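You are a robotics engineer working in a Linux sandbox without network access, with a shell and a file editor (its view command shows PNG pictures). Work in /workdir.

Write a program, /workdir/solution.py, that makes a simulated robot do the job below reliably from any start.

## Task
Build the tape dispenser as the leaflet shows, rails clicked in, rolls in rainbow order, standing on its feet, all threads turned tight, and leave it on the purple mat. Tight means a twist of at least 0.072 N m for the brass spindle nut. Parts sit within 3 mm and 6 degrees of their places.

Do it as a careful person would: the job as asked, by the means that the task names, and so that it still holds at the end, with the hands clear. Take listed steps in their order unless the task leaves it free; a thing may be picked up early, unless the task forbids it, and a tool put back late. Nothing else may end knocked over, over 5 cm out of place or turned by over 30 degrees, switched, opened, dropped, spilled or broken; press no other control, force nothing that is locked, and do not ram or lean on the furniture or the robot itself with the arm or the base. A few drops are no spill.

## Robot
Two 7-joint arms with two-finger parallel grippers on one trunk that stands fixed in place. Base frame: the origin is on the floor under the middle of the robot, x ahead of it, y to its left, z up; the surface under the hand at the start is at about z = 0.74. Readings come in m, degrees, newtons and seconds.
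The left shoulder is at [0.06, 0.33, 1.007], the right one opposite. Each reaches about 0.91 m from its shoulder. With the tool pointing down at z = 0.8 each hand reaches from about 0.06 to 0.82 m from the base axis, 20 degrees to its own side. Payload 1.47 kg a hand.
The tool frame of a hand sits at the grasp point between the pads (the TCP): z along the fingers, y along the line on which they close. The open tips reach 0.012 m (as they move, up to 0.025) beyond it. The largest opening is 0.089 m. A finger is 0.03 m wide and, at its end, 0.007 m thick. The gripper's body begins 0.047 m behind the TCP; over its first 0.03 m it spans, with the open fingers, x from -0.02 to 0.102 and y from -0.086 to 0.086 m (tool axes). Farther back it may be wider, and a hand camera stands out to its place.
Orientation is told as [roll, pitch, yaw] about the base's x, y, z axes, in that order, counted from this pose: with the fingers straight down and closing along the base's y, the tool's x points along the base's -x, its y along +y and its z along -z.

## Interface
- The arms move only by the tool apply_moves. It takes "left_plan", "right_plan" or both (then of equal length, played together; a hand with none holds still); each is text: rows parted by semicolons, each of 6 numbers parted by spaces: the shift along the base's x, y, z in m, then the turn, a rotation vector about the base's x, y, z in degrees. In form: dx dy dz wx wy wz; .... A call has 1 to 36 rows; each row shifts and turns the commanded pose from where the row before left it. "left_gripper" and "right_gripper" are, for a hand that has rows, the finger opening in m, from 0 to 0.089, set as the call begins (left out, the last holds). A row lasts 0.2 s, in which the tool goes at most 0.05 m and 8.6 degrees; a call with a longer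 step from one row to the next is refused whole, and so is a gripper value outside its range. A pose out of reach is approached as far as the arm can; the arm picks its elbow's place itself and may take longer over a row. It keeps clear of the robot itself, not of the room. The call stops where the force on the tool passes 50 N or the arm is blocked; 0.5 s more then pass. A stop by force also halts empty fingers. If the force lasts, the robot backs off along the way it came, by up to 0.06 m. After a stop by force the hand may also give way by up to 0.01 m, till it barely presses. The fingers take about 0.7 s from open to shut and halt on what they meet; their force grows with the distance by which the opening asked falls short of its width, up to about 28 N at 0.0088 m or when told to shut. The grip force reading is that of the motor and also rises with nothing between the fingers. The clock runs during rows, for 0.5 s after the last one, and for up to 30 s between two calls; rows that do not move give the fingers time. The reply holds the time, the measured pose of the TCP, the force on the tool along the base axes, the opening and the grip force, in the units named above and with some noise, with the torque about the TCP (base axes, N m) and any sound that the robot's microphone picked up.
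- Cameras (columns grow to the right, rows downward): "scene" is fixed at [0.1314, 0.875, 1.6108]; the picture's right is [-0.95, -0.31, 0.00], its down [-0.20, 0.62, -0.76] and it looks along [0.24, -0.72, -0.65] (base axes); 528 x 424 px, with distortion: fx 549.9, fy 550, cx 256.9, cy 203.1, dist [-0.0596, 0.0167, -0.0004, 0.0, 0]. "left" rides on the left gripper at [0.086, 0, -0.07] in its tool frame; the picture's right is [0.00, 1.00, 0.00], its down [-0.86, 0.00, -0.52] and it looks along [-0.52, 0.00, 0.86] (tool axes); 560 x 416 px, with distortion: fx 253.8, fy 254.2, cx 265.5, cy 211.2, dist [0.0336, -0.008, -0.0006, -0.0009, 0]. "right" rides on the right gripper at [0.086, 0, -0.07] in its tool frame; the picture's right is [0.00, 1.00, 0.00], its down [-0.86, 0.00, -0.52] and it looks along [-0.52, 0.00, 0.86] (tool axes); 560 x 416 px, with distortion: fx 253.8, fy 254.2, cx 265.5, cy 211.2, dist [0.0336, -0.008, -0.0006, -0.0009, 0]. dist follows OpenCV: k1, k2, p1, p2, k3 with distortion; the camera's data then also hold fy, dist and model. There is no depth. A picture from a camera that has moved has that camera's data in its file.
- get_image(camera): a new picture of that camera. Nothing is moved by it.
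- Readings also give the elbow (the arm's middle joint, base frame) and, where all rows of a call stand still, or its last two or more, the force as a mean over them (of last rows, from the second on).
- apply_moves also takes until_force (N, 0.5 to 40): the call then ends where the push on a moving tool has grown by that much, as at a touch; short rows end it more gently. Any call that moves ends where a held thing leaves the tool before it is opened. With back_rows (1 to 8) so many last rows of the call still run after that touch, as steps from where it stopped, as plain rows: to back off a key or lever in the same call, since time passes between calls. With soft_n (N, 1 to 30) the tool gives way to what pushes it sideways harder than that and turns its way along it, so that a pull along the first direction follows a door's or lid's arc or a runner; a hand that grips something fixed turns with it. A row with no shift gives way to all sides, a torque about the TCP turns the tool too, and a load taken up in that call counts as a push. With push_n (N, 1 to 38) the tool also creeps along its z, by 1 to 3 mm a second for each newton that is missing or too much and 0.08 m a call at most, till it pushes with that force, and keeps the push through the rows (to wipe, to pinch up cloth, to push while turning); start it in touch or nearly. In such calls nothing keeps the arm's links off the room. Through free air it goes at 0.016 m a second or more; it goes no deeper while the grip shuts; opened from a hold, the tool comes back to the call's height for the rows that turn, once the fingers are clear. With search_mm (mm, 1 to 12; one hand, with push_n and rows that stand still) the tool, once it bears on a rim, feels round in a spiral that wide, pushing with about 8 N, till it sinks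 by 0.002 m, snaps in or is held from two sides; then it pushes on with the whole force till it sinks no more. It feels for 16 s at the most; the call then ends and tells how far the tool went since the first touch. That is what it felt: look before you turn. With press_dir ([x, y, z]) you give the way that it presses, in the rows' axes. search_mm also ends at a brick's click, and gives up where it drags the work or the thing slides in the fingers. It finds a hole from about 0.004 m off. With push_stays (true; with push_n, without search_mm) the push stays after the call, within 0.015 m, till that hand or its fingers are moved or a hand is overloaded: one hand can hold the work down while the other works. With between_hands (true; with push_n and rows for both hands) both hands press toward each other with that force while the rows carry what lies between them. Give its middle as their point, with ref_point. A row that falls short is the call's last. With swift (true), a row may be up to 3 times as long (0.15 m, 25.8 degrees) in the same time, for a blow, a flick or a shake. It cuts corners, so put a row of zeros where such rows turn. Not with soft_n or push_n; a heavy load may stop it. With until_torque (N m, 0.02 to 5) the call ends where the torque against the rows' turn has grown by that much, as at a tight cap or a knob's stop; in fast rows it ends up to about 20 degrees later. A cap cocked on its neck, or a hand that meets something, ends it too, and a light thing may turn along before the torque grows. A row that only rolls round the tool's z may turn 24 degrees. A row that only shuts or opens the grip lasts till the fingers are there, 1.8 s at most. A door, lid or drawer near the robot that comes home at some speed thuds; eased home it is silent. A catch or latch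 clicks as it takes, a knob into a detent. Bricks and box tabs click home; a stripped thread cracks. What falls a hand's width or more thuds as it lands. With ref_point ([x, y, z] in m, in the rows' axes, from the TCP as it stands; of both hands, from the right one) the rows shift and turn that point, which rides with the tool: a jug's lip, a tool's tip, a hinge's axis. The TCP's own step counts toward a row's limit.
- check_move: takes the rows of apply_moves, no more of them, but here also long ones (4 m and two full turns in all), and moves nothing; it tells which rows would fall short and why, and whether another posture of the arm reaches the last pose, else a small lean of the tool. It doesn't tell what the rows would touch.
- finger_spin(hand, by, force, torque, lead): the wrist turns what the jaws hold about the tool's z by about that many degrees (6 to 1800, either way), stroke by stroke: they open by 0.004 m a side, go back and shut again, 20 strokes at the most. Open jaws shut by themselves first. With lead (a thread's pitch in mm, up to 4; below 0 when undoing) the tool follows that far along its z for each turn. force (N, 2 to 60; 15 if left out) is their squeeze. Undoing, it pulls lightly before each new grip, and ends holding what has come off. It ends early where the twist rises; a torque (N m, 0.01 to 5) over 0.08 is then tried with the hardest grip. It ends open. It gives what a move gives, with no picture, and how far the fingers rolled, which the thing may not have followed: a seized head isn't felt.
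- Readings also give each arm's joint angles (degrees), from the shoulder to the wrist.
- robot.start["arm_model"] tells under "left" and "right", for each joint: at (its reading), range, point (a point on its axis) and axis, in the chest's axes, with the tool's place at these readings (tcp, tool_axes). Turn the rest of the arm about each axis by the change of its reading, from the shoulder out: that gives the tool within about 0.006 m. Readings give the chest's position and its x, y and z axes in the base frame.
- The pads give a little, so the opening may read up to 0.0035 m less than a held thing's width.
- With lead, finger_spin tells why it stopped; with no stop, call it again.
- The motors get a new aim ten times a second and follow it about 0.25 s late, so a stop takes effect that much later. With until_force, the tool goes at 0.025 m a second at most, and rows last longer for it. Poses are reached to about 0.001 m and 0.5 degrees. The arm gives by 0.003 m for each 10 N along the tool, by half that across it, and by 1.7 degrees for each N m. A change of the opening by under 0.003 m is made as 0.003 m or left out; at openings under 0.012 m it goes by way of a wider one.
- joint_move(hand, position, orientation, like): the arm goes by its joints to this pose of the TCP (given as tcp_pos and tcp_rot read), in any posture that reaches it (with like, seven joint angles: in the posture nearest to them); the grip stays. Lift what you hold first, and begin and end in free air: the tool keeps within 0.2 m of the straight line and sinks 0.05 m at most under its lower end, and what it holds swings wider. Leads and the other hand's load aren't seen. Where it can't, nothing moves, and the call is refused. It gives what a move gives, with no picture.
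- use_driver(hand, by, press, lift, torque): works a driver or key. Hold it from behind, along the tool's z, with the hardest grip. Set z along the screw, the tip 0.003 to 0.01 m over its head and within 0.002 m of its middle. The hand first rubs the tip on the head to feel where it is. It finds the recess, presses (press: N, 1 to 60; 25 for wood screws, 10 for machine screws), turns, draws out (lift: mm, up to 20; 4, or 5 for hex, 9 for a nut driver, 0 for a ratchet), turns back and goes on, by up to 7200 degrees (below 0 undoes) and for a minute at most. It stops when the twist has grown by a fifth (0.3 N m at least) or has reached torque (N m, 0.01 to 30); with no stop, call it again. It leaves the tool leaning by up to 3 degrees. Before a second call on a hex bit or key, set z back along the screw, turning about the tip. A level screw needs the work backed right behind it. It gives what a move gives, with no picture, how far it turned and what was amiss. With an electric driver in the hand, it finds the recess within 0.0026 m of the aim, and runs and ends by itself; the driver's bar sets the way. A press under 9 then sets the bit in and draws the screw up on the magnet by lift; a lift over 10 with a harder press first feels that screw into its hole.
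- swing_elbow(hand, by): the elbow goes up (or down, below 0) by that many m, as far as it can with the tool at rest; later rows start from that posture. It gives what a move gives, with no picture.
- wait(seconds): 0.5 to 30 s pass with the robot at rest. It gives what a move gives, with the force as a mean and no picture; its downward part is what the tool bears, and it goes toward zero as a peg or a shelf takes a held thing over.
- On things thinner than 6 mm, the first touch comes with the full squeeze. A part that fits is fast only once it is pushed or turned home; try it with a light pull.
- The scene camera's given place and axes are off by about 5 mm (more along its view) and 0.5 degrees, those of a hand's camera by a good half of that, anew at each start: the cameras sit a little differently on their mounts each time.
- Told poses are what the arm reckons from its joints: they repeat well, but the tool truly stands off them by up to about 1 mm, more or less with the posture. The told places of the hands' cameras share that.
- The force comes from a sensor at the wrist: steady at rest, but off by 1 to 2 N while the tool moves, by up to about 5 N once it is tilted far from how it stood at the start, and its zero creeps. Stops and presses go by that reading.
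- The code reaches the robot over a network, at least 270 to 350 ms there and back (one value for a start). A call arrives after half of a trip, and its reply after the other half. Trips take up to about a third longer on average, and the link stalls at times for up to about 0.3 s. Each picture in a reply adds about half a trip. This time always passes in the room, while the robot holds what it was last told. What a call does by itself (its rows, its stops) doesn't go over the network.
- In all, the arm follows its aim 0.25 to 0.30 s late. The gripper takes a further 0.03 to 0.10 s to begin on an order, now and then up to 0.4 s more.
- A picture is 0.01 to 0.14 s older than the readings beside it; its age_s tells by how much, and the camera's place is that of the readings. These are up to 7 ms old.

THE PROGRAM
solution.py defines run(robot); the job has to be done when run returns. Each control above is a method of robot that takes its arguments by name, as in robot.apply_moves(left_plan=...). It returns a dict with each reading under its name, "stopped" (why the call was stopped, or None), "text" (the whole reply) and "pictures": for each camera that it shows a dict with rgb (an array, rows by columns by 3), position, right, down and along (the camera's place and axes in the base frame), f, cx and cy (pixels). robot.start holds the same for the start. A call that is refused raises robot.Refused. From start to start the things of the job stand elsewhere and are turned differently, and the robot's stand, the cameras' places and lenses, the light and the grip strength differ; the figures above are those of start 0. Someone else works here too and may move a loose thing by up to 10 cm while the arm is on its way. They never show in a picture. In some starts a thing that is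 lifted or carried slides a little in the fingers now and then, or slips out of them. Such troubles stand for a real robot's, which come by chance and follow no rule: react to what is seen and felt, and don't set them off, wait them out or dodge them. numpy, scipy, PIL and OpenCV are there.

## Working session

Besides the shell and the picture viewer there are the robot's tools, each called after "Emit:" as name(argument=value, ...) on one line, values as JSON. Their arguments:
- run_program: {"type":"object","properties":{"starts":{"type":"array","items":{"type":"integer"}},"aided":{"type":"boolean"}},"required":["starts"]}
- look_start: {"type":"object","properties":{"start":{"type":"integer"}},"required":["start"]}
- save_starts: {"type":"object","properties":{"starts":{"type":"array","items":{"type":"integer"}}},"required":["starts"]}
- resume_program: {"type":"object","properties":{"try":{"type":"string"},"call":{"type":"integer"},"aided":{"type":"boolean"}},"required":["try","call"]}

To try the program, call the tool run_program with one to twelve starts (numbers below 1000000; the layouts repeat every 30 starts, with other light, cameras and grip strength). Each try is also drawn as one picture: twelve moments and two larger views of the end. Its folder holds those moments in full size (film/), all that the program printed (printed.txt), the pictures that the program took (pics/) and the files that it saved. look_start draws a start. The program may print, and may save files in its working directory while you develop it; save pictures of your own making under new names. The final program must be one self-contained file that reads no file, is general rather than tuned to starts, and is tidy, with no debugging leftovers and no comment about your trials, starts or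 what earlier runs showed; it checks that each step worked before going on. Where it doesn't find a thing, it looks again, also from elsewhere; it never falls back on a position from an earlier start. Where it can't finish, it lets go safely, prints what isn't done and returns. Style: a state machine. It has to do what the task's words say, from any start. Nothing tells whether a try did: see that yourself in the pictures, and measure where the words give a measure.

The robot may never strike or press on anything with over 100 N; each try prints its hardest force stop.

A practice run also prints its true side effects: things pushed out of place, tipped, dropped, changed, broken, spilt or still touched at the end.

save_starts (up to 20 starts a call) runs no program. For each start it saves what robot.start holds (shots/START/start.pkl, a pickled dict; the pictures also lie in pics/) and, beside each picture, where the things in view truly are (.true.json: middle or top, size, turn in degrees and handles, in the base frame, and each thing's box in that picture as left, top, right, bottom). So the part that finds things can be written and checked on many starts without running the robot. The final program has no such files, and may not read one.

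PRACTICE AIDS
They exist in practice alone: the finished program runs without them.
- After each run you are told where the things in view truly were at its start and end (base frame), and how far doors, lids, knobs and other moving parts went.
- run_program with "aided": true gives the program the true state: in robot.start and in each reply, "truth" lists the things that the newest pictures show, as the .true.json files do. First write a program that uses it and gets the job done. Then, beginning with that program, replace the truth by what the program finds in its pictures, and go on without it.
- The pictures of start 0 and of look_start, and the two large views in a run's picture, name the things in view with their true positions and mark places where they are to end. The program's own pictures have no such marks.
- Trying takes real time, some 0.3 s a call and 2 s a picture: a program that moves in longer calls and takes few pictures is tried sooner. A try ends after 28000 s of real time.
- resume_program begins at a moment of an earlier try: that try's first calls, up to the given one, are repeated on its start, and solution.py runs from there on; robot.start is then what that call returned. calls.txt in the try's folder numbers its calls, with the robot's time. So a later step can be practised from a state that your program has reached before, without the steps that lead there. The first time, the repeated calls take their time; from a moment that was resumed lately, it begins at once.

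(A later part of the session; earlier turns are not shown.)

```bash
cd /workdir && cat src/a_geometry.py src/b_shapes.py src/c_vision.py
```

```text
"""Builds the washi tape dispenser with a two-armed robot.

The work is a state machine that follows the leaflet: rails, rolls, end plate, nut, and
then the dispenser is turned onto its feet. Parts are found in the hand cameras' pictures
by fitting their outlines. Lengths are in metres and angles in degrees unless noted.
"""
import copy
import enum
import functools

import cv2
import numpy as np
from scipy.ndimage import gaussian_filter1d
from scipy.spatial import ConvexHull, cKDTree
from scipy.spatial.transform import Rotation

# ----------------------------------------------------------------------------- geometry

EX, EY, EZ = np.eye(3)
TOOL_DOWN = np.diag([-1.0, 1.0, -1.0])


def vec(*values):
    return np.array(values, float)


def norm(v):
    return np.linalg.norm(v, axis=-1)


def unit(v):
    return v / (norm(v)[..., None] + 1e-12)


def turn(rotvec):
    """Rotation matrix of a rotation vector in degrees."""
    return cv2.Rodrigues(np.radians(np.asarray(rotvec, float)))[0]


def rotvec_of(R):
    return Rotation.from_matrix(R).as_rotvec(degrees=True)


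def wrap(angle, period=360.0):
    return (angle + period / 2) % period - period / 2


def bearing(v):
    return float(np.degrees(np.arctan2(v[1], v[0])))


def angle_between(a, b):
    return float(np.degrees(np.arccos(np.clip(unit(a) @ unit(b), -1, 1))))


def tool_axes(side, lean=0.0):
    """The tool pointing down with its camera at the bearing side, fingers leaning that way."""
    return turn(EZ * (side + 180)) @ TOOL_DOWN @ turn(EY * lean)


def swing_of(R):
    """The shortest turn that leans a tool from straight down to these axes."""
    return unit(np.cross(-EZ, R[:, 2])) * angle_between(-EZ, R[:, 2])


def side_of(R):
    """The bearing of the tool's camera once the tool is swung back to straight down."""
    return bearing(turn(-swing_of(R)) @ R[:, 0])


class Pose:
    """A rigid placement. pose @ pose composes, pose(points) maps points out of the frame."""

    def __init__(self, p=(0, 0, 0), R=np.eye(3)):
        self.p, self.R = np.array(p, float), np.array(R, float)

    def __call__(self, points):
        return np.asarray(points, float) @ self.R.T + self.p

    def __matmul__(self, other):
        return Pose(self(other.p), self.R @ other.R)

    def inverse(self):
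        return Pose(-self.p @ self.R, self.R.T)

    def shifted(self, shift):
        return Pose(self.p + shift, self.R)

    def raised(self, height):
        return self.shifted(EZ * height)

    def turned(self, rotvec, pivot=None):
        R, pivot = turn(rotvec), self.p if pivot is None else pivot
        return Pose(pivot + R @ (self.p - pivot), R @ self.R)

    def backed(self, distance):
        return self.shifted(-distance * self.axis)

    @property
    def axis(self):
        return self.R[:, 2]

    @property
    def yaw(self):
        return bearing(self.R[:, 0])


# ------------------------------------------------------------------------------- shapes

MAT_TOP = 0.752
PLATE_THICK = 0.012
RAIL_HOLES = (vec(0.033, -0.015, 0), vec(-0.033, -0.015, 0))
FOOT_EDGE, HEAD_EDGE = -0.030, 0.024
SPINDLE_SHOULDER, SPINDLE_TOP = 0.120, 0.141
RAIL_LENGTH, RAIL_SEAT, RAIL_PITCH = 0.126, 0.004, 0.056
RAILS_WIDTH = 0.078
BLOCK_TOP = 0.036
ROLL_RADIUS, ROLL_HEIGHT = 0.020, 0.015
NUT_HEIGHT = 0.014
RAINBOW = ("red", "orange", "yellow", "green", "teal", "blue", "purple")

# Middle and half width of hue, and least saturation, in a picture balanced on the mat.
COLOURS = {
    "red": (354, 15, 0.30), "orange": (26, 11, 0.36), "yellow": (51, 13, 0.26),
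    "green": (112, 32, 0.18), "teal": (178, 22, 0.20), "blue": (226, 20, 0.28),
    "purple": (272, 20, 0.30), "wood": (14, 19, 0.17), "brass": (41, 17, 0.40),
}


def ring(radius, z, at=(0.0, 0.0), n=36):
    a = np.arange(n) * 2 * np.pi / n
    return np.c_[at[0] + radius * np.cos(a), at[1] + radius * np.sin(a), np.full(n, z)]


def rounded(corners, radius):
    """A convex polygon with its corners rounded."""
    corners, points = np.array(corners, float), []
    for i, corner in enumerate(corners):
        a, b = unit(corners[i - 1] - corner), unit(corners[(i + 1) % len(corners)] - corner)
        half = np.arccos(a @ b) / 2
        middle = corner + unit(a + b) * radius / np.sin(half)
        first, last = (corner + d * radius / np.tan(half) - middle for d in (a, b))
        points += [middle + radius * unit(first + (last - first) * t) for t in np.linspace(0, 1, 5)]
    return np.array(points)


class Solid:
    """A convex piece of a thing. A flat one is a mark on a face, such as a hole's rim."""

    def __init__(self, vertices, colour=None, flat=False):
        self.vertices, self.colour, self.flat = np.array(vertices, float), colour, flat
        if not flat:
            self.planes = np.unique(np.round(ConvexHull(self.vertices).equations, 6), axis=0)

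    def crossing(self, eye, points):
        """Whether the rays from eye (at 0) through points (at 1) meet the solid, and where."""
        gap = self.planes[:, :3] @ eye + self.planes[:, 3] + 1e-4
        rate = (points - eye) @ self.planes[:, :3].T
        t = -gap / np.where(np.abs(rate) < 1e-12, 1e-12, rate)
        enter = np.where(rate < 0, t, -np.inf).max(1)
        leave = np.where(rate >= 0, t, np.inf).min(1)
        return (enter < leave) & (leave > 0), enter

    def moved(self, pose):
        solid = copy.copy(self)
        solid.vertices = pose(self.vertices)
        if not self.flat:
            normals = self.planes[:, :3] @ pose.R.T
            solid.planes = np.c_[normals, self.planes[:, 3] - normals @ pose.p]
        return solid


def lathe(profile, colour=None, at=(0.0, 0.0)):
    return Solid(np.vstack([ring(r, z, at) for r, z in profile]), colour)


def disc(radius, z, colour=None, at=(0.0, 0.0)):
    return Solid(ring(radius, z, at), colour, flat=True)


def prism(outline, low, high, colour=None):
    return Solid(np.vstack([np.c_[outline, np.full(len(outline), z)] for z in (low, high)]), colour)


def box(xs, ys, zs, colour=None):
    return Solid([(x, y, z) for x in xs for y in ys for z in zs], colour)


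def placed(shape, pose):
    return [solid.moved(pose) for solid in shape]


PLATE_OUTLINE = rounded([(-0.050, FOOT_EDGE), (0.050, FOOT_EDGE), (0.046, -0.006), (0.018, HEAD_EDGE),
                         (-0.018, HEAD_EDGE), (-0.046, -0.006)], 0.0047)
SIDE = [prism(PLATE_OUTLINE, 0, PLATE_THICK, "wood")] + [disc(0.0052, PLATE_THICK, "hole", h) for h in RAIL_HOLES]
END_PLATE = SIDE + [disc(0.0059, PLATE_THICK, "hole")]
FRAME = SIDE + [lathe([(0.0115, PLATE_THICK), (0.0115, 0.1167), (0.010, 0.1185)], "wood"),
                lathe([(0.005, 0.1185), (0.005, 0.1306), (0.004, 0.1316)], "wood"),
                lathe([(0.003, 0.1316), (0.003, SPINDLE_TOP - 0.001), (0.002, SPINDLE_TOP)], "brass")]
RAIL = [lathe([(0.006, 0.008), (0.006, 0.116)]),
        lathe([(0.004, 0.116), (0.004, 0.123), (0.0026, RAIL_LENGTH)]),
        lathe([(0.003, 0.0), (0.004, 0.002), (0.004, 0.008)])]
BLOCK = [box((-0.015, 0.015), (-0.05, 0.05), (0, BLOCK_TOP), "wood")]
NUT = [lathe([(0.0108, 0), (0.0108, NUT_HEIGHT - 0.0008), (0.010, NUT_HEIGHT)], "brass")]
ROLLS = {colour: [lathe([(ROLL_RADIUS, 0), (ROLL_RADIUS, ROLL_HEIGHT)], colour), disc(0.0133, ROLL_HEIGHT)]
         for colour in RAINBOW + ("dark",)}

FULL_OPEN = 0.089


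def tip_reach(opening):
    """How far the finger tips lie beyond the TCP: the fingers swing on links."""
    return 0.055 * np.sqrt(1 - (opening / 0.110 - 0.149) ** 2) - 0.0290


@functools.lru_cache(maxsize=64)
def fingers(opening):
    """The fingers in the tool's frame, and the links that carry them."""
    tip, blades, links = tip_reach(opening), [], []
    root = tip - 0.040
    pad = rounded([(-0.0149, root), (0.0149, root), (0.0149, tip - 0.0015), (-0.0149, tip - 0.0015)], 0.0032)
    back = rounded([(-0.0156, root), (0.0156, root), (0.0156, tip), (-0.0156, tip)], 0.004)
    for sign in (-1, 1):
        def across(*depths):
            return [sign * (opening / 2 + d) for d in depths]
        blades += [Solid([(x, y, z) for x, z in pad for y in across(0.0002, 0.0022)], "dark"),
                   Solid([(x, y, z) for x, z in back for y in across(0.0022, 0.0075)], "dark"),
                   box((-0.0062, 0.0062), across(0.0022, 0.0154), (root, tip - 0.0106), "dark")]
        knuckle = [(y, z) for y in across(0.002, 0.030) for z in (tip - 0.051, tip - 0.039)]
        pivots = [(sign * y, -0.065) for y in (0.005, 0.075)]
        links.append(Solid([(x, y, z) for x in (-0.018, 0.018) for y, z in knuckle + pivots]))
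    return blades, links


BODY = [box((-0.038, 0.038), (-0.086, 0.086), (-0.15, -0.060)), box((-0.020, 0.102), (-0.045, 0.045), (-0.11, -0.047)),
        lathe([(0.055, -0.30), (0.055, -0.15)])]


def gripper(opening):
    return sum(fingers(opening), BODY)


def cloud(shape, spacing=0.005):
    """Points along the edges of a shape's pieces, for telling how near it comes to the hand."""
    points = []
    for solid in shape:
        if not solid.flat:
            for triangle in solid.vertices[ConvexHull(solid.vertices).simplices]:
                for a, b in zip(triangle, np.roll(triangle, 1, 0)):
                    points.append(np.linspace(a, b, 2 + int(norm(b - a) / spacing)))
    points = np.vstack(points)
    return points[np.unique(np.round(points / spacing), axis=0, return_index=True)[1]]


def clearance(solids, pose, points):
    """The least distance from the solids, placed at the pose, to the points (0.1 at most)."""
    local, least = pose.inverse()(points), 0.1
    for solid in solids:
        if not solid.flat:
            near = local[((local > solid.vertices.min(0) - least) & (local < solid.vertices.max(0) + least)).all(1)]
            if len(near):
                least = min(least, (near @ solid.planes[:, :3].T + solid.planes[:, 3]).max(1).min())
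    return least


def lowest(solids, pose):
    return min(pose(solid.vertices)[:, 2].min() for solid in solids)

# ------------------------------------------------------------------------------- vision

MAT_COLOUR = vec(0.78, 0.70, 0.84)
PALM = box((-0.03, 0.036), (-0.04, 0.04), (-0.066, -0.060))


class View:
    """One picture of a hand's camera, which sits at mount in the frame of the tool."""

    def __init__(self, picture, tool, opening, mount):
        self.tool, self.opening, self.mount = tool, opening, mount
        self.focal = vec(picture["f"], picture.get("fy", picture["f"]))
        self.centre = vec(picture["cx"], picture["cy"])
        self.dist = np.array(picture.get("dist", np.zeros(5)), float)
        rgb = picture["rgb"].astype(np.float32) / 255
        self.size = vec(rgb.shape[1], rgb.shape[0])
        self.light = rgb ** 2.2
        smooth = cv2.GaussianBlur(rgb, (0, 0), 0.8)
        r, g, b = cv2.split(smooth)
        lilac = (b > 1.02 * g) & (b < 1.4 * g) & (r > 0.97 * g) & (r < 1.3 * g) & (g > 0.3) & (b < 0.99)
        lilac[int(0.9 * len(lilac)):] = False
        mat = np.median(smooth[lilac], 0) if lilac.mean() > 0.02 else MAT_COLOUR
        self.hue, self.saturation, self.value = cv2.split(
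            cv2.cvtColor((smooth * MAT_COLOUR / mat).astype(np.float32), cv2.COLOR_RGB2HSV))
        self.masks = {}
        self.free = self.unhidden(sum(fingers(opening), []))

    @property
    def camera(self):
        return self.tool @ self.mount

    def covered(self, solids):
        """The pixels that these solids cover, with a margin."""
        hidden = np.zeros(self.hue.shape, np.uint8)
        for solid in solids:
            cv2.fillConvexPoly(hidden, cv2.convexHull(self.project(solid.vertices).round().astype(np.int32)), 1)
        return cv2.dilate(hidden, np.ones((7, 7))) > 0

    def unhidden(self, solids):
        """The pixels that neither these solids of the tool nor the gripper's body cover."""
        hidden = self.covered(placed(solids + [PALM], self.tool))
        hidden[:4] = hidden[:, :4] = hidden[:, -4:] = hidden[int(0.92 * len(hidden)):] = True
        return ~hidden

    def without(self, solids):
        """The same view with the pixels left out that these solids cover."""
        view = copy.copy(self)
        view.free = self.free & ~self.covered(solids)
        return view

    def project(self, points, camera=None):
        camera = camera or self.camera
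        c = (points - camera.p) @ camera.R
        depth = np.maximum(c[..., 2], 1e-3)
        x, y = np.clip(c[..., 0] / depth, -1.8, 1.8), np.clip(c[..., 1] / depth, -1.8, 1.8)
        k1, k2, p1, p2, k3 = self.dist
        r2 = x * x + y * y
        gain = 1 + r2 * (k1 + r2 * (k2 + r2 * k3))
        u = x * gain + 2 * p1 * x * y + p2 * (r2 + 2 * x * x)
        v = y * gain + p1 * (r2 + 2 * y * y) + 2 * p2 * x * y
        return np.stack([u, v], -1) * self.focal + self.centre

    def on_level(self, pixels, z):
        """Where the rays of these pixels meet the height z."""
        K = np.array([[self.focal[0], 0, self.centre[0]], [0, self.focal[1], self.centre[1]], [0, 0, 1]])
        xy = cv2.undistortPoints(np.asarray(pixels, float).reshape(-1, 1, 2), K, self.dist).reshape(-1, 2)
        camera = self.camera
        rays = np.c_[xy, np.ones(len(xy))] @ camera.R.T
        return camera.p + rays * ((z - camera.p[2]) / np.minimum(rays[:, 2], -1e-3))[:, None]

    def at(self, image, pixels):
        index = np.clip(np.round(pixels), 0, self.size - 1).astype(int)
        return image[index[..., 1], index[..., 0]]

    def mask(self, colour):
        if colour not in self.masks:
            if colour == "dark":
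                mask = (self.value < 0.33) & (self.saturation * self.value < 0.09)
            elif colour == "mat":
                mask = (np.abs(wrap(self.hue - 280)) < 50) & (self.saturation < 0.28) & (self.saturation > 0.06)
                mask &= self.value > 0.3
            else:
                hue, spread, saturation = COLOURS[colour]
                mask = (np.abs(wrap(self.hue - hue)) < spread) & (self.saturation > saturation) & (self.value > 0.1)
                mask &= self.saturation * self.value > (0.12 if colour in RAINBOW else 0.05)
            self.masks[colour] = mask.astype(np.float32)
        return self.masks[colour]

    def mat_area(self):
        """The pixels within the mat's outline."""
        if "area" not in self.masks:
            mat = cv2.morphologyEx((self.mask("mat") * self.free).astype(np.uint8), cv2.MORPH_OPEN, np.ones((9, 9)))
            _, labels, stats, _ = cv2.connectedComponentsWithStats(mat)
            sizes = stats[:, cv2.CC_STAT_AREA] * (np.arange(len(stats)) > 0)
            points = cv2.findNonZero((sizes[labels] > max(0.2 * sizes.max(), 2000)).astype(np.uint8))
            self.masks["area"] = np.zeros_like(mat)
            if points is not None:
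                cv2.fillConvexPoly(self.masks["area"], cv2.convexHull(points), 1)
        return self.masks["area"]

    def share(self, colour, points):
        """The share of these points, among those in sight, that show the colour (None: unseen)."""
        pixels = self.project(points)
        seen = self.at(self.free, pixels)
        return float(self.at(self.mask(colour), pixels)[seen].mean()) if seen.mean() > 0.3 else None

    def outline(self, shape, pose, around=(), free=None):
        """Points on the shape's visible outline: in its frame, as pixels, their normals, colours."""
        camera, found = self.camera, []
        eye = pose.inverse()(camera.p)
        for solid in shape:
            local = (camera.inverse() @ pose)(solid.vertices)
            if local[:, 2].min() < 0.015 or (solid.flat and not self.faces(solid, eye)):
                continue
            first = cv2.convexHull((1000 * local[:, :2] / local[:, 2:]).astype(np.float32), returnPoints=False)[:, 0]
            second = np.roll(first, -1)
            pixels = self.project(pose(solid.vertices))
            sides = pixels[second] - pixels[first]
            ends = np.r_[0, np.cumsum(norm(sides))]
            along = np.arange(1.0, ends[-1], max(2.0, ends[-1] / 150))
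            i = np.searchsorted(ends, along) - 1
            part = ((along - ends[i]) / norm(sides)[i])[:, None]
            points = solid.vertices[first[i]] * (1 - part) + solid.vertices[second[i]] * part
            pixels = self.project(pose(points))
            keep = self.at(self.free if free is None else free, pixels)
            for other in shape:
                if other is not solid and not other.flat:
                    met, enter = other.crossing(eye, points)
                    alike = other.colour == solid.colour
                    keep &= ~(met & (alike | (enter < 0.998)))
            for other in around:
                if not other.flat:
                    met, enter = other.crossing(camera.p, pose(points))
                    keep &= ~(met & (enter < 0.998))
            normals = unit(sides[i]) @ [[0, -1], [1, 0]]
            found.append((points[keep], pixels[keep], normals[keep], np.full(keep.sum(), str(solid.colour), "U8")))
        return [np.concatenate(column) for column in zip(*found)] if found else [np.zeros((0, 3))] * 4

    @staticmethod
    def faces(mark, eye):
        """Whether a flat mark, whose corners run anticlockwise, is seen from its front."""
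        a, b, c = mark.vertices[:3]
        return np.cross(b - a, c - b) @ (eye - a) > 0

    def edges(self, pixels, normals, colours, reach):
        """The likeliest edge along each normal: its distance in pixels and its strength."""
        step = 0.25 if reach < 4 else 0.5
        t = np.arange(-reach - 4, reach + 4.01, step)
        sideways = normals @ [[0, 1], [-1, 0]]
        grid = pixels[:, None] + normals[:, None] * t[None, :, None]

        def profile(image, offset=0.0):
            at = (grid + offset * sideways[:, None]).astype(np.float32)
            return cv2.remap(image, at[..., 0], at[..., 1], cv2.INTER_LINEAR, borderMode=cv2.BORDER_REPLICATE)

        light = sum(profile(self.light, offset) for offset in (-1, 0, 1)) / 3
        change = gaussian_filter1d(light, 0.7 / step, axis=1, order=1) / step
        level = gaussian_filter1d(light, 2.5 / step, axis=1) + 0.004
        shade = (change * unit(level)).sum(2)
        size = norm(change - 0.5 * shade[..., None] * unit(level))
        size = np.where((colours == "hole")[:, None], np.maximum(0.5 * shade, 0), size)
        peak = (size >= np.roll(size, 1, 1)) & (size > np.roll(size, -1, 1)) & (np.abs(t) <= reach)
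        strength = size / norm(level) ** 0.55
        merit = np.minimum(strength, 0.08) * peak * np.exp(-0.5 * (t / reach) ** 2)
        merit[np.isin(colours, ("wood", "dark"))[:, None] & (change[..., 2] < 0.15 * norm(change))] *= 0.1
        for colour in set(colours) - {"None", "hole"}:
            rows, shift = colours == colour, int((3.5 if colour == "wood" else 2.5) / step)
            inside = gaussian_filter1d(profile(self.mask(colour))[rows], 1 / step, axis=1)
            merit[rows] *= 0.2 + np.clip(np.roll(inside, shift, 1) - np.roll(inside, -shift, 1), 0, 1)
        rows, best = np.arange(len(pixels)), np.clip(merit.argmax(1), 1, len(t) - 2)
        a, b, c = (size[rows, best + k] for k in (-1, 0, 1))
        fine = np.clip((a - c) / (2 * (a - 2 * b + c) - 1e-12), -1, 1)
        return t[best] + step * fine, np.where(merit[rows, best] > 0, strength[rows, best], 0)


def spread(shift, tilt=0.0, yaw=0.0, height=None):
    """How far a fit may move a thing from its guess: x, y, z and turns about them."""
    return vec(shift, shift, shift if height is None else height, tilt, tilt, yaw)


ON_MAT = spread(0.02, yaw=20, height=0.0)
FIXED = spread(0.0)
MOUNT_SPREAD = spread(0.008, 0.3, 0.3)


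class Match:
    """A fitted pose. support is the share of its visible outline that lies on edges."""

    def __init__(self, pose, support, count):
        self.pose, self.support, self.count = pose, support, count

    def good(self, support=0.6, count=25):
        return self.support >= support and self.count >= count


def fit(views, shape, guess, freedom, reaches=(8, 5, 3, 2, 1.5), around=(), axes=np.eye(3), pivot=(0, 0, 0)):
    """Fit a shape's outline to the edges in the views. freedom counts in axes, about the shape's pivot."""
    pivot = guess(pivot)

    def pose_of(x):
        return guess.turned(axes @ (x[3:] * freedom[3:]), pivot).shifted(axes @ (x[:3] * freedom[:3]))

    def trace(x):
        return [(view,) + tuple(view.outline(shape, pose_of(x), around)) for view in views]

    x, support, count = settle(trace, lambda x, view, points: view.project(pose_of(x)(points)), freedom > 0, reaches)
    return Match(pose_of(x), support, count)


def settle(trace, project, active, reaches):
    """Move the unknowns x, each of prior spread 1, until the traced outlines lie on edges."""
    x, support, count = np.zeros(len(active)), 0.0, 0
    steps = np.eye(len(x))[active] * 1e-3
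    for reach in reaches:
        errors, slopes, strengths = [], [], []
        for view, points, pixels, normals, colours in trace(x):
            if len(points):
                distance, strength = view.edges(pixels, normals, colours, reach)
                errors.append(distance)
                strengths.append(strength)
                moves = [((project(x + s, view, points) - pixels) * normals).sum(1) / 1e-3 for s in steps]
                slopes.append(np.array(moves).reshape(len(steps), len(points)).T)
        if not errors:
            return x, 0.0, 0
        error, J, strength = np.concatenate(errors), np.vstack(slopes), np.concatenate(strengths)
        trust, move = np.clip(strength / 0.025, 0, 1) ** 2, np.zeros(len(steps))
        for width in np.geomspace(reach, max(reach / 5, 0.35), 6):
            weight = trust / (1 + ((error - J @ move) / width) ** 2) ** 2 / max(width, 1.0) ** 2
            move = np.linalg.solve((J.T * weight) @ J + np.eye(len(steps)), J.T @ (weight * error) - x[active])
        x[active] += move
        support, count = float(np.mean((np.abs(error - J @ move) < 0.8) & (strength > 0.008))), len(error)
    return x, support, count


def calibrate(views, shape=None, guess=None):
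    """Find where the views' camera sits on the tool: from the fingers and, if given, a thing on the mat."""
    mount = views[0].mount
    freedom = np.r_[MOUNT_SPREAD, FIXED if shape is None else spread(0.01, yaw=5, height=0.003)]

    def mount_of(x):
        return mount @ Pose(x[:3] * freedom[:3], turn(x[3:6] * freedom[3:6]))

    def pose_of(x):
        return guess.turned(x[9:] * freedom[9:]).shifted(x[6:9] * freedom[6:9])

    def trace(x):
        traces = []
        for view in views:
            view.mount = mount_of(x)
            blades, links = fingers(view.opening)
            points, *rest = view.outline(blades, view.tool, free=view.unhidden(links))
            traces.append((view, np.c_[view.tool(points), np.zeros(len(points))], *rest))
            if shape is not None:
                points, *rest = view.outline(shape, pose_of(x))
                traces.append((view, np.c_[points, np.ones(len(points))], *rest))
        return traces

    def project(x, view, points):
        world = pose_of(x)(points[:, :3]) if points[0, 3] else points[:, :3]
        return view.project(world, view.tool @ mount_of(x))

    reaches = (24, 16, 10, 6, 4, 2.5, 1.5, 1.5) if shape is None else (4, 2.5, 1.5, 1.5)
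    x, support, count = settle(trace, project, freedom > 0, reaches)
    for view in views:
        view.mount = mount_of(x)
        view.free = view.unhidden(sum(fingers(view.opening), []))
    return Match(mount_of(x), support, count), None if shape is None else pose_of(x)
```

```bash
cd /workdir && cat src/d_search.py src/e_arm.py src/f_parts.py
```

```text
# ------------------------------------------------------------------------------- search


def template(view, shape, pose, colour):
    """Weights that favour the colour inside the shape and none around it, and their corner pixel."""
    hulls = [(s, cv2.convexHull(view.project(pose(s.vertices)).astype(np.float32))[:, 0]) for s in shape]
    corners = np.vstack([hull for _, hull in hulls])
    low = np.floor(corners.min(0)).astype(int) - 6
    width, height = np.minimum(np.ceil(corners.max(0)).astype(int) + 7 - low, 700)
    whole, coloured = np.zeros((2, height, width), np.uint8)
    for solid, hull in hulls:
        polygon = np.round((hull - low) * 16).astype(np.int32)
        cv2.fillConvexPoly(whole, polygon, 1, shift=4)
        cv2.fillConvexPoly(coloured, polygon, int(solid.colour == colour), shift=4)
    coloured = cv2.erode(coloured, np.ones((3, 3)))
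    rim = cv2.dilate(whole, np.ones((11, 11))) - cv2.dilate(whole, np.ones((3, 3)))
    return (coloured / max(coloured.sum(), 1) - rim / max(rim.sum(), 1)).astype(np.float32), low


def likeness(view, shape, pose, colour, roam=0):
    """How well the colour fills the shape (1 at best) if it may roam by so many pixels, and its shift."""
    weights, low = template(view, shape, pose, colour)
    size = np.array(weights.shape[::-1]) + 2 * roam
    evidence = ((view.mask(colour) - 0.5) * view.free).astype(np.float32)
    window = cv2.warpAffine(evidence, np.c_[np.eye(2), roam - low], tuple(int(n) for n in size))
    _, best, _, place = cv2.minMaxLoc(cv2.matchTemplate(window, weights, cv2.TM_CCORR))
    return best, np.array(place) - roam


def blobs(view, colour):
    """The middles, in pixels, of the patches of a colour on and at the mat."""
    mask = cv2.morphologyEx((view.mask(colour) * view.free * view.mat_area()).astype(np.uint8), cv2.MORPH_OPEN,
                            np.ones((2, 2)))
    _, _, stats, middles = cv2.connectedComponentsWithStats(mask)
    order = np.argsort(-stats[1:, cv2.CC_STAT_AREA])[:10] + 1
    return [middles[i] for i in order if stats[i, cv2.CC_STAT_AREA] >= 25]


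def search(view, shape, colour, rests, allowed=lambda pose: True):
    """Find a shape that lies on the mat in one of the rest poses. Gives a Match or None."""
    middle = np.mean([solid.vertices.mean(0) for solid in shape if solid.colour == colour][:2], 0)
    guesses = []
    for blob in blobs(view, colour):
        tried = []
        for rest in rests:
            level = MAT_TOP + rest(middle)[2]
            start = view.on_level(blob, level)[0]
            pose = rest.shifted(start - rest(middle))
            score, shift = likeness(view, shape, pose, colour, roam=24)
            tried.append((score, pose.shifted(view.on_level(blob + shift, level)[0] - start)))
        guesses += sorted(tried, key=lambda guess: -guess[0])[:2]
    best, best_score = None, 0.0
    for score, pose in sorted(guesses, key=lambda guess: -guess[0])[:6]:
        if score > 0.4 and allowed(pose):
            match = fit([view], shape, pose, ON_MAT)
            score = likeness(view, shape, match.pose, colour)[0]
            if score > 0.65 and match.good(0.6, 15) and score + match.support > best_score:
                best, best_score = match, score + match.support
                best.score = score
    return best


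def yaws(step, span=360):
    return [Pose(R=turn(EZ * yaw)) for yaw in range(0, span, step)]
# --------------------------------------------------------------------------------- arms

CAMERA_MOUNT = Pose((0.086, 0, -0.07), turn(EY * -31.1) @ turn(EZ * 90))


class Setback(Exception):
    """A step did not work and has to be tried again."""


class Kinematics:
    """One arm's chain of joints, from the model that the robot tells."""

    def __init__(self, model, chest):
        self.at, self.limits = np.array(model["at"]), np.array(model["range"])
        self.points, self.axes = chest(model["point"]), unit(np.array(model["axis"])) @ chest.R.T
        self.tool = chest @ Pose(model["tcp"], Rotation.from_matrix(np.array(model["tool_axes"]).T).as_matrix())
        self.shoulder = self.points[0]
        self.sense = np.sign(self.axes[0, 2])

    def forward(self, angles):
        link, points, axes = Pose(), [], []
        for axis, point, change in zip(self.axes, self.points, angles - self.at):
            points.append(link(point))
            axes.append(link.R @ axis)
            link = link @ Pose().turned(axis * change, point)
        return link @ self.tool, np.array(points), np.array(axes)

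    def heading(self, pose):
        return bearing(pose.p - self.shoulder)

    def approach(self, angles, pose):
        """Move all joints but the third toward a pose. Gives the angles and whether they got there."""
        angles, free = angles.copy(), [0, 1, 3, 4, 5, 6]
        for _ in range(25):
            tool, points, axes = self.forward(angles)
            error = np.r_[pose.p - tool.p, 0.3 * np.radians(rotvec_of(pose.R @ tool.R.T))]
            if norm(error) < 5e-4:
                return angles, True
            J = np.hstack([np.cross(axes, tool.p - points), 0.3 * axes])[free].T
            step = np.degrees(np.linalg.solve(J.T @ J + 1e-4 * np.eye(6), J.T @ error))
            angles[free] += step * min(1.0, 25 / np.abs(step).max())
        return angles, False

    def solve(self, pose):
        """Joint angles for a pose with the elbow straight up, or None where that is not easy to reach."""
        heading, swing = self.heading(pose), swing_of(pose.R)
        angles = vec(self.sense * heading, 10, 0, 120, 0, 50, -self.sense * wrap(side_of(pose.R) - heading))
        wrist = pose.backed(0.25).p
        for share in np.linspace(1, 0, 1 + int(norm(swing) // 15))[:-1]:
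            angles, _ = self.approach(angles, pose.turned(-swing * share, (pose.p + wrist) / 2))
        angles, there = self.approach(angles, pose)
        inside = (angles > self.limits[:, 0] + 12) & (angles < self.limits[:, 1] - 12)
        high = self.forward(angles)[1][5, 2] > MAT_TOP + 0.09
        return angles if there and inside.all() and high and angles[3] > 48 else None


class Link:
    """The line to the robot. It keeps the latest readings and the sounds heard."""

    def __init__(self, robot):
        self.robot, self.readings, self.sounds = robot, robot.start, ""

    def call(self, control, **arguments):
        try:
            self.readings = getattr(self.robot, control)(**arguments)
        except self.robot.Refused as refusal:
            raise Setback(f"the robot refused a move: {refusal}")
        self.sounds += " ".join(line for line in self.readings["text"].splitlines() if line.startswith("heard"))
        return self.readings["stopped"]


class Arm:
    """One arm. target is its commanded pose; load is the part that it holds, at grip in the tool's frame."""

    def __init__(self, link, hand):
        self.link, self.hand, start = link, hand, link.robot.start
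        chest = Pose(start["chest position"], np.array(start["chest axes"]).T)
        self.kinematics = Kinematics(start["arm_model"][hand], chest)
        self.rest = Pose(self.kinematics.shoulder * (1, 1.4, 0) + (0.27, 0, 1.0), tool_axes(0))
        self.mount, self.tuned = CAMERA_MOUNT, False
        self.load = self.grip = None
        self.bracing = False
        self.target = self.pose

    def reading(self, name):
        return np.array(self.link.readings[f"{self.hand}_{name}"])

    @property
    def pose(self):
        return Pose(self.reading("tcp_pos"),
                    Rotation.from_euler("xyz", self.reading("tcp_rot"), degrees=True).as_matrix() @ TOOL_DOWN)

    @property
    def width(self):
        return float(self.reading("width"))

    @property
    def held(self):
        """Where the load is."""
        return self.pose @ self.grip

    def solids(self, opening=0.0):
        """The gripper and its load, in the tool's frame."""
        return gripper(round(max(self.width, opening), 3)) + (placed(self.load.shape, self.grip) if self.load else [])

    def reaches(self, *poses):
        return all(self.kinematics.solve(pose) is not None for pose in poses)

    def distance(self, point):
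        return norm((point - self.kinematics.shoulder)[:2])

    def view(self, picture):
        return View(picture, self.pose, self.width, self.mount)

    def look(self):
        return self.view(self.link.robot.get_image(camera=self.hand)["pictures"][self.hand])

    def play(self, poses, opening=None, **options):
        """Command one row for each pose. Gives why the rows were stopped, or None."""
        if opening is not None:
            options[f"{self.hand}_gripper"] = float(opening)
        for first in range(0, len(poses), 36):
            chain = [self.target] + poses[first:first + 36]
            rows = [np.r_[b.p - a.p, rotvec_of(b.R @ a.R.T)] for a, b in zip(chain, chain[1:])]
            plan = ";".join(" ".join(f"{value:.6f}" for value in row) for row in rows)
            stopped = self.link.call("apply_moves", **{f"{self.hand}_plan": plan}, **options)
            self.target = chain[-1]
            if stopped:
                way, off = unit(chain[-1].p - chain[0].p), self.pose.p - chain[-1].p
                on_line = norm(off - way * (way @ off)) < 0.003 and "measured one" not in stopped
                on_line &= norm(rotvec_of(self.pose.R @ chain[-1].R.T)) < 1.5
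                self.target = chain[-1].shifted(way * (way @ off)) if on_line else self.pose
            self.check_load(stopped)
            if stopped:
                return stopped
        return None

    def check_load(self, stopped):
        if self.load and self.width < self.load.width - 0.004:
            part, self.load = self.load, None
            part.lose(self.pose @ self.grip)
            raise Setback(f"the {part.name} slipped out of the fingers")

    def go(self, *goals, step=0.03, opening=None, still=1, **options):
        """Go straight through the goals, by at most step in a row."""
        poses = [self.target]
        for goal in goals:
            last = poses[-1]
            shift, rotation = goal.p - last.p, rotvec_of(goal.R @ last.R.T)
            count = int(max(np.ceil(norm(shift) / step - 1e-3), np.ceil(norm(rotation) / 8.3 - 1e-3)))
            poses += [last.turned(rotation * t).shifted(shift * t) for t in np.linspace(0, 1, count + 1)[1:]]
        return self.play(poses[1:] + poses[-1:] * still, opening, **options)

    def feel(self, goal, force, step=0.002):
        """Go slowly to the goal. Tells whether the tool met something on the way."""
        return self.go(goal, step=step, still=0, until_force=force) is not None

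    def aim(self, goal, point):
        """Bring a point that rides with the tool closely to where the goal puts it."""
        self.go(goal, step=0.015)
        for _ in range(2):
            miss = (goal(point) - self.pose(point)) * (1, 1, 0)
            if norm(miss) > 0.0008:
                self.target = self.target.shifted(-0.6 * miss)
                self.go(goal)

    def roll(self, angle, step, **options):
        """Roll about the tool's own axis; above 0 is clockwise seen from behind."""
        angles = np.linspace(0, angle, int(np.ceil(abs(angle) / step)) + 1)[1:]
        return self.play([self.target @ Pose(R=turn(EZ * a)) for a in angles], **options)

    def set_jaws(self, opening):
        self.play([self.target] * 4, opening)

    def jump(self, pose):
        """Go by the joints, which also brings the elbow up."""
        angles = Rotation.from_matrix(pose.R @ TOOL_DOWN).as_euler("xyz", degrees=True)
        self.link.call("joint_move", hand=self.hand, position=pose.p.tolist(), orientation=angles.tolist(),
                       like=self.kinematics.solve(pose).tolist())
        self.target = pose

    def line(self, goal, step):
        """Poses from here to the goal, rolling the way that keeps the wrist within its range."""
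        ends = []
        for pose in (self.target, goal):
            heading = self.kinematics.heading(pose)
            ends.append(np.r_[pose.p, swing_of(pose.R), heading + wrap(side_of(pose.R) - heading)])
        change = ends[1] - ends[0]
        count = int(max(1, np.ceil(norm(change[:3]) / step), np.ceil(norm(change[3:]) / 8)))
        return [Pose(v[:3], turn(v[3:6]) @ tool_axes(v[6])) for v in np.linspace(*ends, count + 1)]
# -------------------------------------------------------------------------------- parts


def pinch(point, side, lean, width, beyond):
    """The tool's pose that has the point between the fingers, their tips so far beyond it and off the mat."""
    R = tool_axes(side, lean)
    pose = Pose(point - (tip_reach(width) - beyond) * R[:, 2], R)
    return pose.raised(max(0.0, MAT_TOP + 0.002 - lowest(fingers(width)[0], pose)))


class Part:
    """A thing of the kit. pose is None while it is lost; seat is where it belongs on the frame."""

    rests = (Pose(),)   # the ways in which it can lie on the mat
    spins = (0,)        # the turns about its own axis with which it fits its seat
    width = 0.0         # how thick it is between the fingers
    play = 0.014        # how much wider than that the jaws open
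    pivot = vec(0, 0, 0.008)   # where the fingers hold it
    slack = vec(0.002, 0.0003, 0.002, 0.3, 3, 0)   # how far it may sit otherwise in them, in the tool's axes
    entry = SPINDLE_TOP        # the height on the frame at which it begins to mate
    standoff = 0.015           # how far it is held aside to leave the view of its seat free

    def __init__(self, name, shape, colour, seat=None):
        self.name, self.colour, self.seat = name, colour, seat
        self.shape, self.points = shape, cloud(shape)
        self.pose = self.last_seen = None

    def lose(self, near=None):
        self.pose, self.last_seen = None, near or self.pose or self.last_seen


class Round(Part):
    """A roll or the nut."""

    spins = range(0, 360, 10)

    def __init__(self, name, shape, colour, seat=None):
        super().__init__(name, shape, colour, seat)
        self.width = round(2 * self.points[:, 0].max(), 3)

    def grasps(self):
        return [pinch(self.pose(self.pivot), side, 0, self.width, 0.0055) for side in range(0, 360, 15)]


class Plate(Part):
    rests, width, play, standoff = yaws(20), HEAD_EDGE - FOOT_EDGE, 0.016, 0.045
    pivot = vec(0, (HEAD_EDGE + FOOT_EDGE) / 2, 0.008)
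    slack = vec(0.002, 0.001, 0.002, 0.5, 3, 1)

    def grasps(self):
        return [pinch(self.pose(self.pivot), self.pose.yaw + side, 0, self.width, 0.006) for side in (0, 180)]


class Rail(Part):
    spins, width, play, entry, standoff = range(0, 360, 10), 0.012, 0.018, PLATE_THICK, 0.0
    pivot = vec(0, 0, 0.111)
    slack = vec(0.001, 0.0003, 0.0005, 0.3, 1, 0)

    def grasps(self):
        return [pinch(self.pose(self.pivot), self.pose.yaw + side, 0, self.width, 0.026) for side in (0, 180)]


class Block(Part):
    rests = yaws(20, 180)


class Frame(Part):
    """The frame with all that has been fitted to it."""

    rests, play = yaws(20), 0.022
    slack = vec(0.002, 0.0003, 0.003, 0.3, 3, 5)

    def __init__(self):
        super().__init__("frame", FRAME, "wood")
        self.firm, self.loose, self.fitted = FRAME, [], []
        self.width, self.pivot, self.sides = 0.023, vec(0, 0, 0.095), range(0, 360, 15)

    def attach(self, part):
        """Take a fitted part into the frame's shape. It may cover what the frame was lifted by."""
        solids = placed(part.shape, part.seat)
        self.fitted.append(part)
        self.shape, self.points = self.shape + solids, np.vstack([self.points, part.seat(part.points)])
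        if part.colour in RAINBOW:
            self.loose = self.loose + solids
        else:
            self.firm = self.firm + solids
        if isinstance(part, Plate):
            self.width, self.pivot, self.sides = part.width, part.seat(part.pivot), (0, 180)
        elif part.colour in RAINBOW and part.seat.p[2] > 0.065:
            self.width, self.pivot = 0.010, vec(0, 0, 0.126)

    def grasps(self):
        return [pinch(self.pose(self.pivot), self.pose.yaw + side, 0, self.width, 0.006) for side in self.sides]
```

```bash
cd /workdir && cat src/g_table.py src/h_hands.py
```

```text
# ---------------------------------------------------------------------------- the table


class Table:
    """What is known of the mat and of the things on it."""

    def __init__(self):
        self.frame = Frame()
        self.block = Block("rail block", BLOCK, "wood")
        self.rails = [Rail(f"{name} rail", RAIL, None, Pose(hole + EZ * RAIL_SEAT))
                      for name, hole in zip(("first", "second"), RAIL_HOLES)]
        self.rolls = [Round(f"{colour} roll", ROLLS[colour], colour, Pose((0, 0, PLATE_THICK + i * ROLL_HEIGHT)))
                      for i, colour in enumerate(RAINBOW)]
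        self.plate = Plate("end plate", END_PLATE, "wood", Pose((0, 0, SPINDLE_SHOULDER)))
        self.nut = Round("nut", NUT, "brass", Pose((0, 0, SPINDLE_SHOULDER + PLATE_THICK)))
        self.spare = Round("black roll", ROLLS["dark"], "dark")
        self.to_fit = self.rails + self.rolls + [self.plate, self.nut]
        self.racked = dict(zip(self.rails, (RAIL_PITCH / 2, -RAIL_PITCH / 2)))
        self.mat = np.zeros((0, 2), np.float32)

    @property
    def parts(self):
        return [self.frame, self.block] + self.to_fit + [self.spare]

    def attach(self, part):
        self.to_fit.remove(part)
        self.frame.attach(part)

    def obstacles(self, *but):
        """Points on all known things but these, and on a wall that stands for what is behind the mat."""
        clouds = [part.pose(part.points) for part in self.parts if part.pose and part not in but]
        y, z = np.mgrid[-0.7:0.5:0.015, MAT_TOP:1.02:0.015].reshape(2, -1)
        far = self.mat[:, 0].max() if len(self.mat) else 1.0
        return np.vstack(clouds + [np.c_[far + 0.02 + 0.35 * (z - MAT_TOP), y, z]])

    def note_mat(self, view):
        pixels = cv2.findNonZero(view.mat_area())
        if pixels is not None:
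            corners = view.on_level(cv2.convexHull(pixels), MAT_TOP)[:, :2].astype(np.float32)
            self.mat = cv2.convexHull(np.vstack([self.mat, corners]))[:, 0]

    def inside_mat(self, point):
        """How far a point lies within the mat's edge."""
        return cv2.pointPolygonTest(self.mat, (float(point[0]), float(point[1])), True)

    def clear_view(self, view, part):
        """The view without the tall things that stand between the camera and the part."""
        tall = [other for other in [self.frame] + list(self.racked) if other.pose and other is not part]
        return view.without(sum((placed(other.shape, other.pose) for other in tall), []))

    def place(self, part, pose):
        if part is self.block:
            before = part.pose or part.last_seen
            pose = pose.turned(EZ * 180) if before and abs(wrap(pose.yaw - before.yaw)) > 90 else pose
            for rail, offset in self.racked.items():
                rail.pose = pose @ Pose((0, offset, RAIL_SEAT))
        part.pose = pose

    def measure(self, views, part):
        """Measure a part anew that is about where it was. Tells whether it is there."""
        if part is self.frame:
            match = fit(views, part.firm, part.pose, ON_MAT, around=placed(part.loose, part.pose))
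            there = match.good(0.7, 40)
        else:
            views = [self.clear_view(view, part) for view in views]
            match = fit(views, part.shape, part.pose, ON_MAT)
            there = match.good(0.6, 15) and likeness(views[0], part.shape, match.pose, part.colour)[0] > 0.55
        if there:
            self.place(part, match.pose)
        return there

    def spot(self, view, part):
        """Look for a part all over a view. Tells whether it was found."""
        others = [other.pose.p for other in self.parts if other is not part and other.pose
                  and other.colour in ("wood", "yellow") and part.colour in ("wood", "orange", "brass")]
        match = search(view, part.shape, part.colour, part.rests,
                       lambda pose: all(norm((pose.p - p)[:2]) > 0.025 for p in others))
        if match:
            self.place(part, match.pose)
        return match is not None

    def follow(self, view, part):
        """Measure a part, or find it where it has gone. It counts as lost if neither works."""
        part = self.block if part in self.racked else part
        if not (self.measure([view], part) or self.spot(view, part)):
            part.lose()
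            raise Setback(f"the {part.name} is not where it was")

    def refresh(self, view, *but):
        """Notice which of the things in plain view have gone, and look for all that are lost."""
        for part in self.parts:
            if part.colour and part not in but:
                clear = self.clear_view(view, part)
                if part.pose and clear.at(clear.free, clear.project(part.pose(part.points))).mean() > 0.9:
                    if likeness(clear, part.shape, part.pose, part.colour, roam=8)[0] < 0.35:
                        part.lose()
                if part.pose is None:
                    self.spot(view, part)
# ------------------------------------------------------------------------ the two hands

TRAVEL_GAP = 0.015
CARRY_HEIGHT, EMPTY_HEIGHT = MAT_TOP + 0.018, MAT_TOP + 0.155


class Hands:
    """Moving about, looking, taking and putting down."""

    def __init__(self, robot, table):
        self.link, self.table = Link(robot), table
        self.left, self.right = self.arms = [Arm(self.link, hand) for hand in ("left", "right")]

    def other(self, arm):
        return self.left if arm is self.right else self.right

    def obstacles(self, arm, *but):
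        other, points = self.other(arm), self.table.obstacles(arm.load, *but)
        return np.vstack([points, other.pose(cloud(other.solids(), 0.01))]) if other.bracing else points

    def route(self, arm, goal, opening=None):
        """Go to the goal: with an empty hand high up, with a load no higher than it takes."""
        solids, obstacles = arm.solids(opening or 0.0), self.obstacles(arm)
        step, floor = (0.025, CARRY_HEIGHT) if arm.load else (0.035, EMPTY_HEIGHT)
        line, heights = arm.line(goal, step), []
        for pose in line:
            lift = max(0.0, floor - lowest(solids, pose))
            while clearance(solids, pose.raised(lift), obstacles) < TRAVEL_GAP:
                lift += 0.005
            heights.append(pose.p[2] + lift)
        apart = np.abs(np.arange(len(line))[:, None] - np.arange(len(line)))
        heights = (np.array(heights) - step * np.maximum(apart - 1, 0)).max(1)
        path = [pose.raised(height - pose.p[2]) for pose, height in zip(line, heights)]
        stopped = arm.go(*path, goal, step=1.42 * step, opening=opening, still=2)
        if not stopped and 0.0025 < norm(arm.pose.p - goal.p) < 0.02:
            arm.target = arm.pose
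            stopped = arm.go(goal)
        if stopped or norm(arm.pose.p - goal.p) > 0.004:
            arm.target = arm.pose
            raise Setback(f"the {arm.hand} hand did not get through")

    def park(self, arm):
        if norm(arm.pose.p - arm.rest.p) > 0.02:
            self.route(arm, arm.rest)

    def travel(self, arm, goal, opening=None):
        """Go to the goal once the other hand has made way."""
        if not self.other(arm).bracing:
            self.park(self.other(arm))
        self.route(arm, goal, opening)

    def unblocked(self, arm, view):
        """The view without the hand's load and without the other hand."""
        other, hidden = self.other(arm), placed(arm.load.shape, arm.held) if arm.load else []
        return view.without(hidden + (placed(other.solids(), other.pose) if other.bracing else []))

    def look(self, arm):
        return self.unblocked(arm, arm.look())

    def easiest(self, arm, poses, costs, solids, obstacles):
        """The number of the pose that is in reach, keeps clear of things and costs least, or None."""
        gaps = np.array([min(clearance(solids, pose, obstacles), 0.01) for pose in poses])
        for index in np.argsort(np.array(costs) - 8000 * gaps):
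            pose = poses[index]
            if gaps[index] > 0.001 and arm.reaches(pose, pose.raised(max(0.03, EMPTY_HEIGHT + 0.026 - pose.p[2]))):
                return index
        return None

    def choose_grasp(self, arm, part, side):
        """The number of the part's best grasp, with the camera toward that side of the arm's heading."""
        poses = part.grasps()
        costs = [abs(wrap(side_of(pose.R) - arm.kinematics.heading(pose)) - side) for pose in poses]
        return self.easiest(arm, poses, costs, gripper(part.width + part.play), self.obstacles(arm, part))

    def reach_for(self, arm, part, side):
        """Bring the open hand over a part, following it if it has been moved. Gives the grasp."""
        for _ in range(4):
            index, planned = self.choose_grasp(arm, part, side), part.pose
            if index is None:
                raise Setback(f"there is no way to take hold of the {part.name}")
            grasp = part.grasps()[index]
            high = grasp.raised(max(0.04, EMPTY_HEIGHT + 0.028 - grasp.p[2]))
            self.travel(arm, high, part.width + part.play)
            view = self.look(arm)
            self.table.follow(view, part)
            self.table.refresh(view, part)
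            if high.p[2] - grasp.p[2] > 0.1 and norm(part.pose.p - planned.p) < 0.008:
                arm.go(part.grasps()[index].raised(0.035), step=0.045, still=2)
                self.table.follow(self.look(arm), part)
            if norm(part.pose.p - planned.p) < 0.008 and abs(wrap(part.pose.yaw - planned.yaw)) < 30:
                return part.grasps()[index]
        raise Setback(f"the {part.name} does not keep still")

    def close_on(self, arm, grasp, width, name):
        """Feel the last of the way to a grasp, and shut the fingers on something of that width."""
        arm.go(grasp.backed(min(0.035, norm(arm.target.p - grasp.p))), still=0)
        if arm.feel(grasp, 8, step=0.005):
            raise Setback(f"the fingers met something at the {name}")
        arm.set_jaws(0.0)
        if abs(arm.width - width) > 0.003:
            raise Setback(f"the {name} is not between the fingers")

    def take(self, arm, part, side=0.0):
        self.close_on(arm, self.reach_for(arm, part, side), part.width, part.name)
        self.table.racked.pop(part, None)
        arm.load, grip = part, arm.pose.inverse() @ part.pose
        arm.grip = grip.shifted(-EY * grip(part.pivot)[1])
        arm.go(arm.target.raised(0.01), step=0.005, still=0)

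    def gauge(self, arm, view):
        """Measure how the load sits in the fingers."""
        part = arm.load
        match = fit([view], part.shape, view.tool @ arm.grip, part.slack, axes=view.tool.R, pivot=part.pivot)
        if not match.good(0.55, 20):
            raise Setback(f"the {part.name} cannot be made out in the fingers")
        arm.grip = view.tool.inverse() @ match.pose

    def let_go(self, arm, opening):
        part, arm.load = arm.load, None
        part.pose = arm.held
        arm.set_jaws(opening)

    def put_down(self, arm, place):
        """Carry the load to a place on the mat, feel for the mat and let go."""
        part = arm.load
        self.travel(arm, place.raised(CARRY_HEIGHT - MAT_TOP) @ arm.grip.inverse())
        self.gauge(arm, arm.look())
        arm.go(place.raised(0.006) @ arm.grip.inverse(), step=0.006, still=0)
        arm.feel(place.raised(-0.004) @ arm.grip.inverse(), 4, step=0.0015)
        self.let_go(arm, part.width + part.play)
        part.pose = Pose((*part.pose.p[:2], place.p[2]), place.R)

    def tune_camera(self, arm):
        """Refine where the camera sits on the hand from two opposite views of the frame."""
        frame, views = self.table.frame, []
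        for side in (-90, 90):
            self.travel(arm, Pose(frame.pose((0, 0, 0.185)), tool_axes(arm.kinematics.heading(frame.pose) + side)),
                        FULL_OPEN)
            views.append(self.look(arm).without(placed(frame.loose, frame.pose)))
            self.table.follow(views[-1], frame)
        match, pose = calibrate(views, frame.firm, frame.pose)
        if not match.good(0.7, 200):
            raise Setback(f"the {arm.hand} camera's pictures of the frame do not agree")
        arm.mount, arm.tuned, frame.pose = match.pose, True, pose
```

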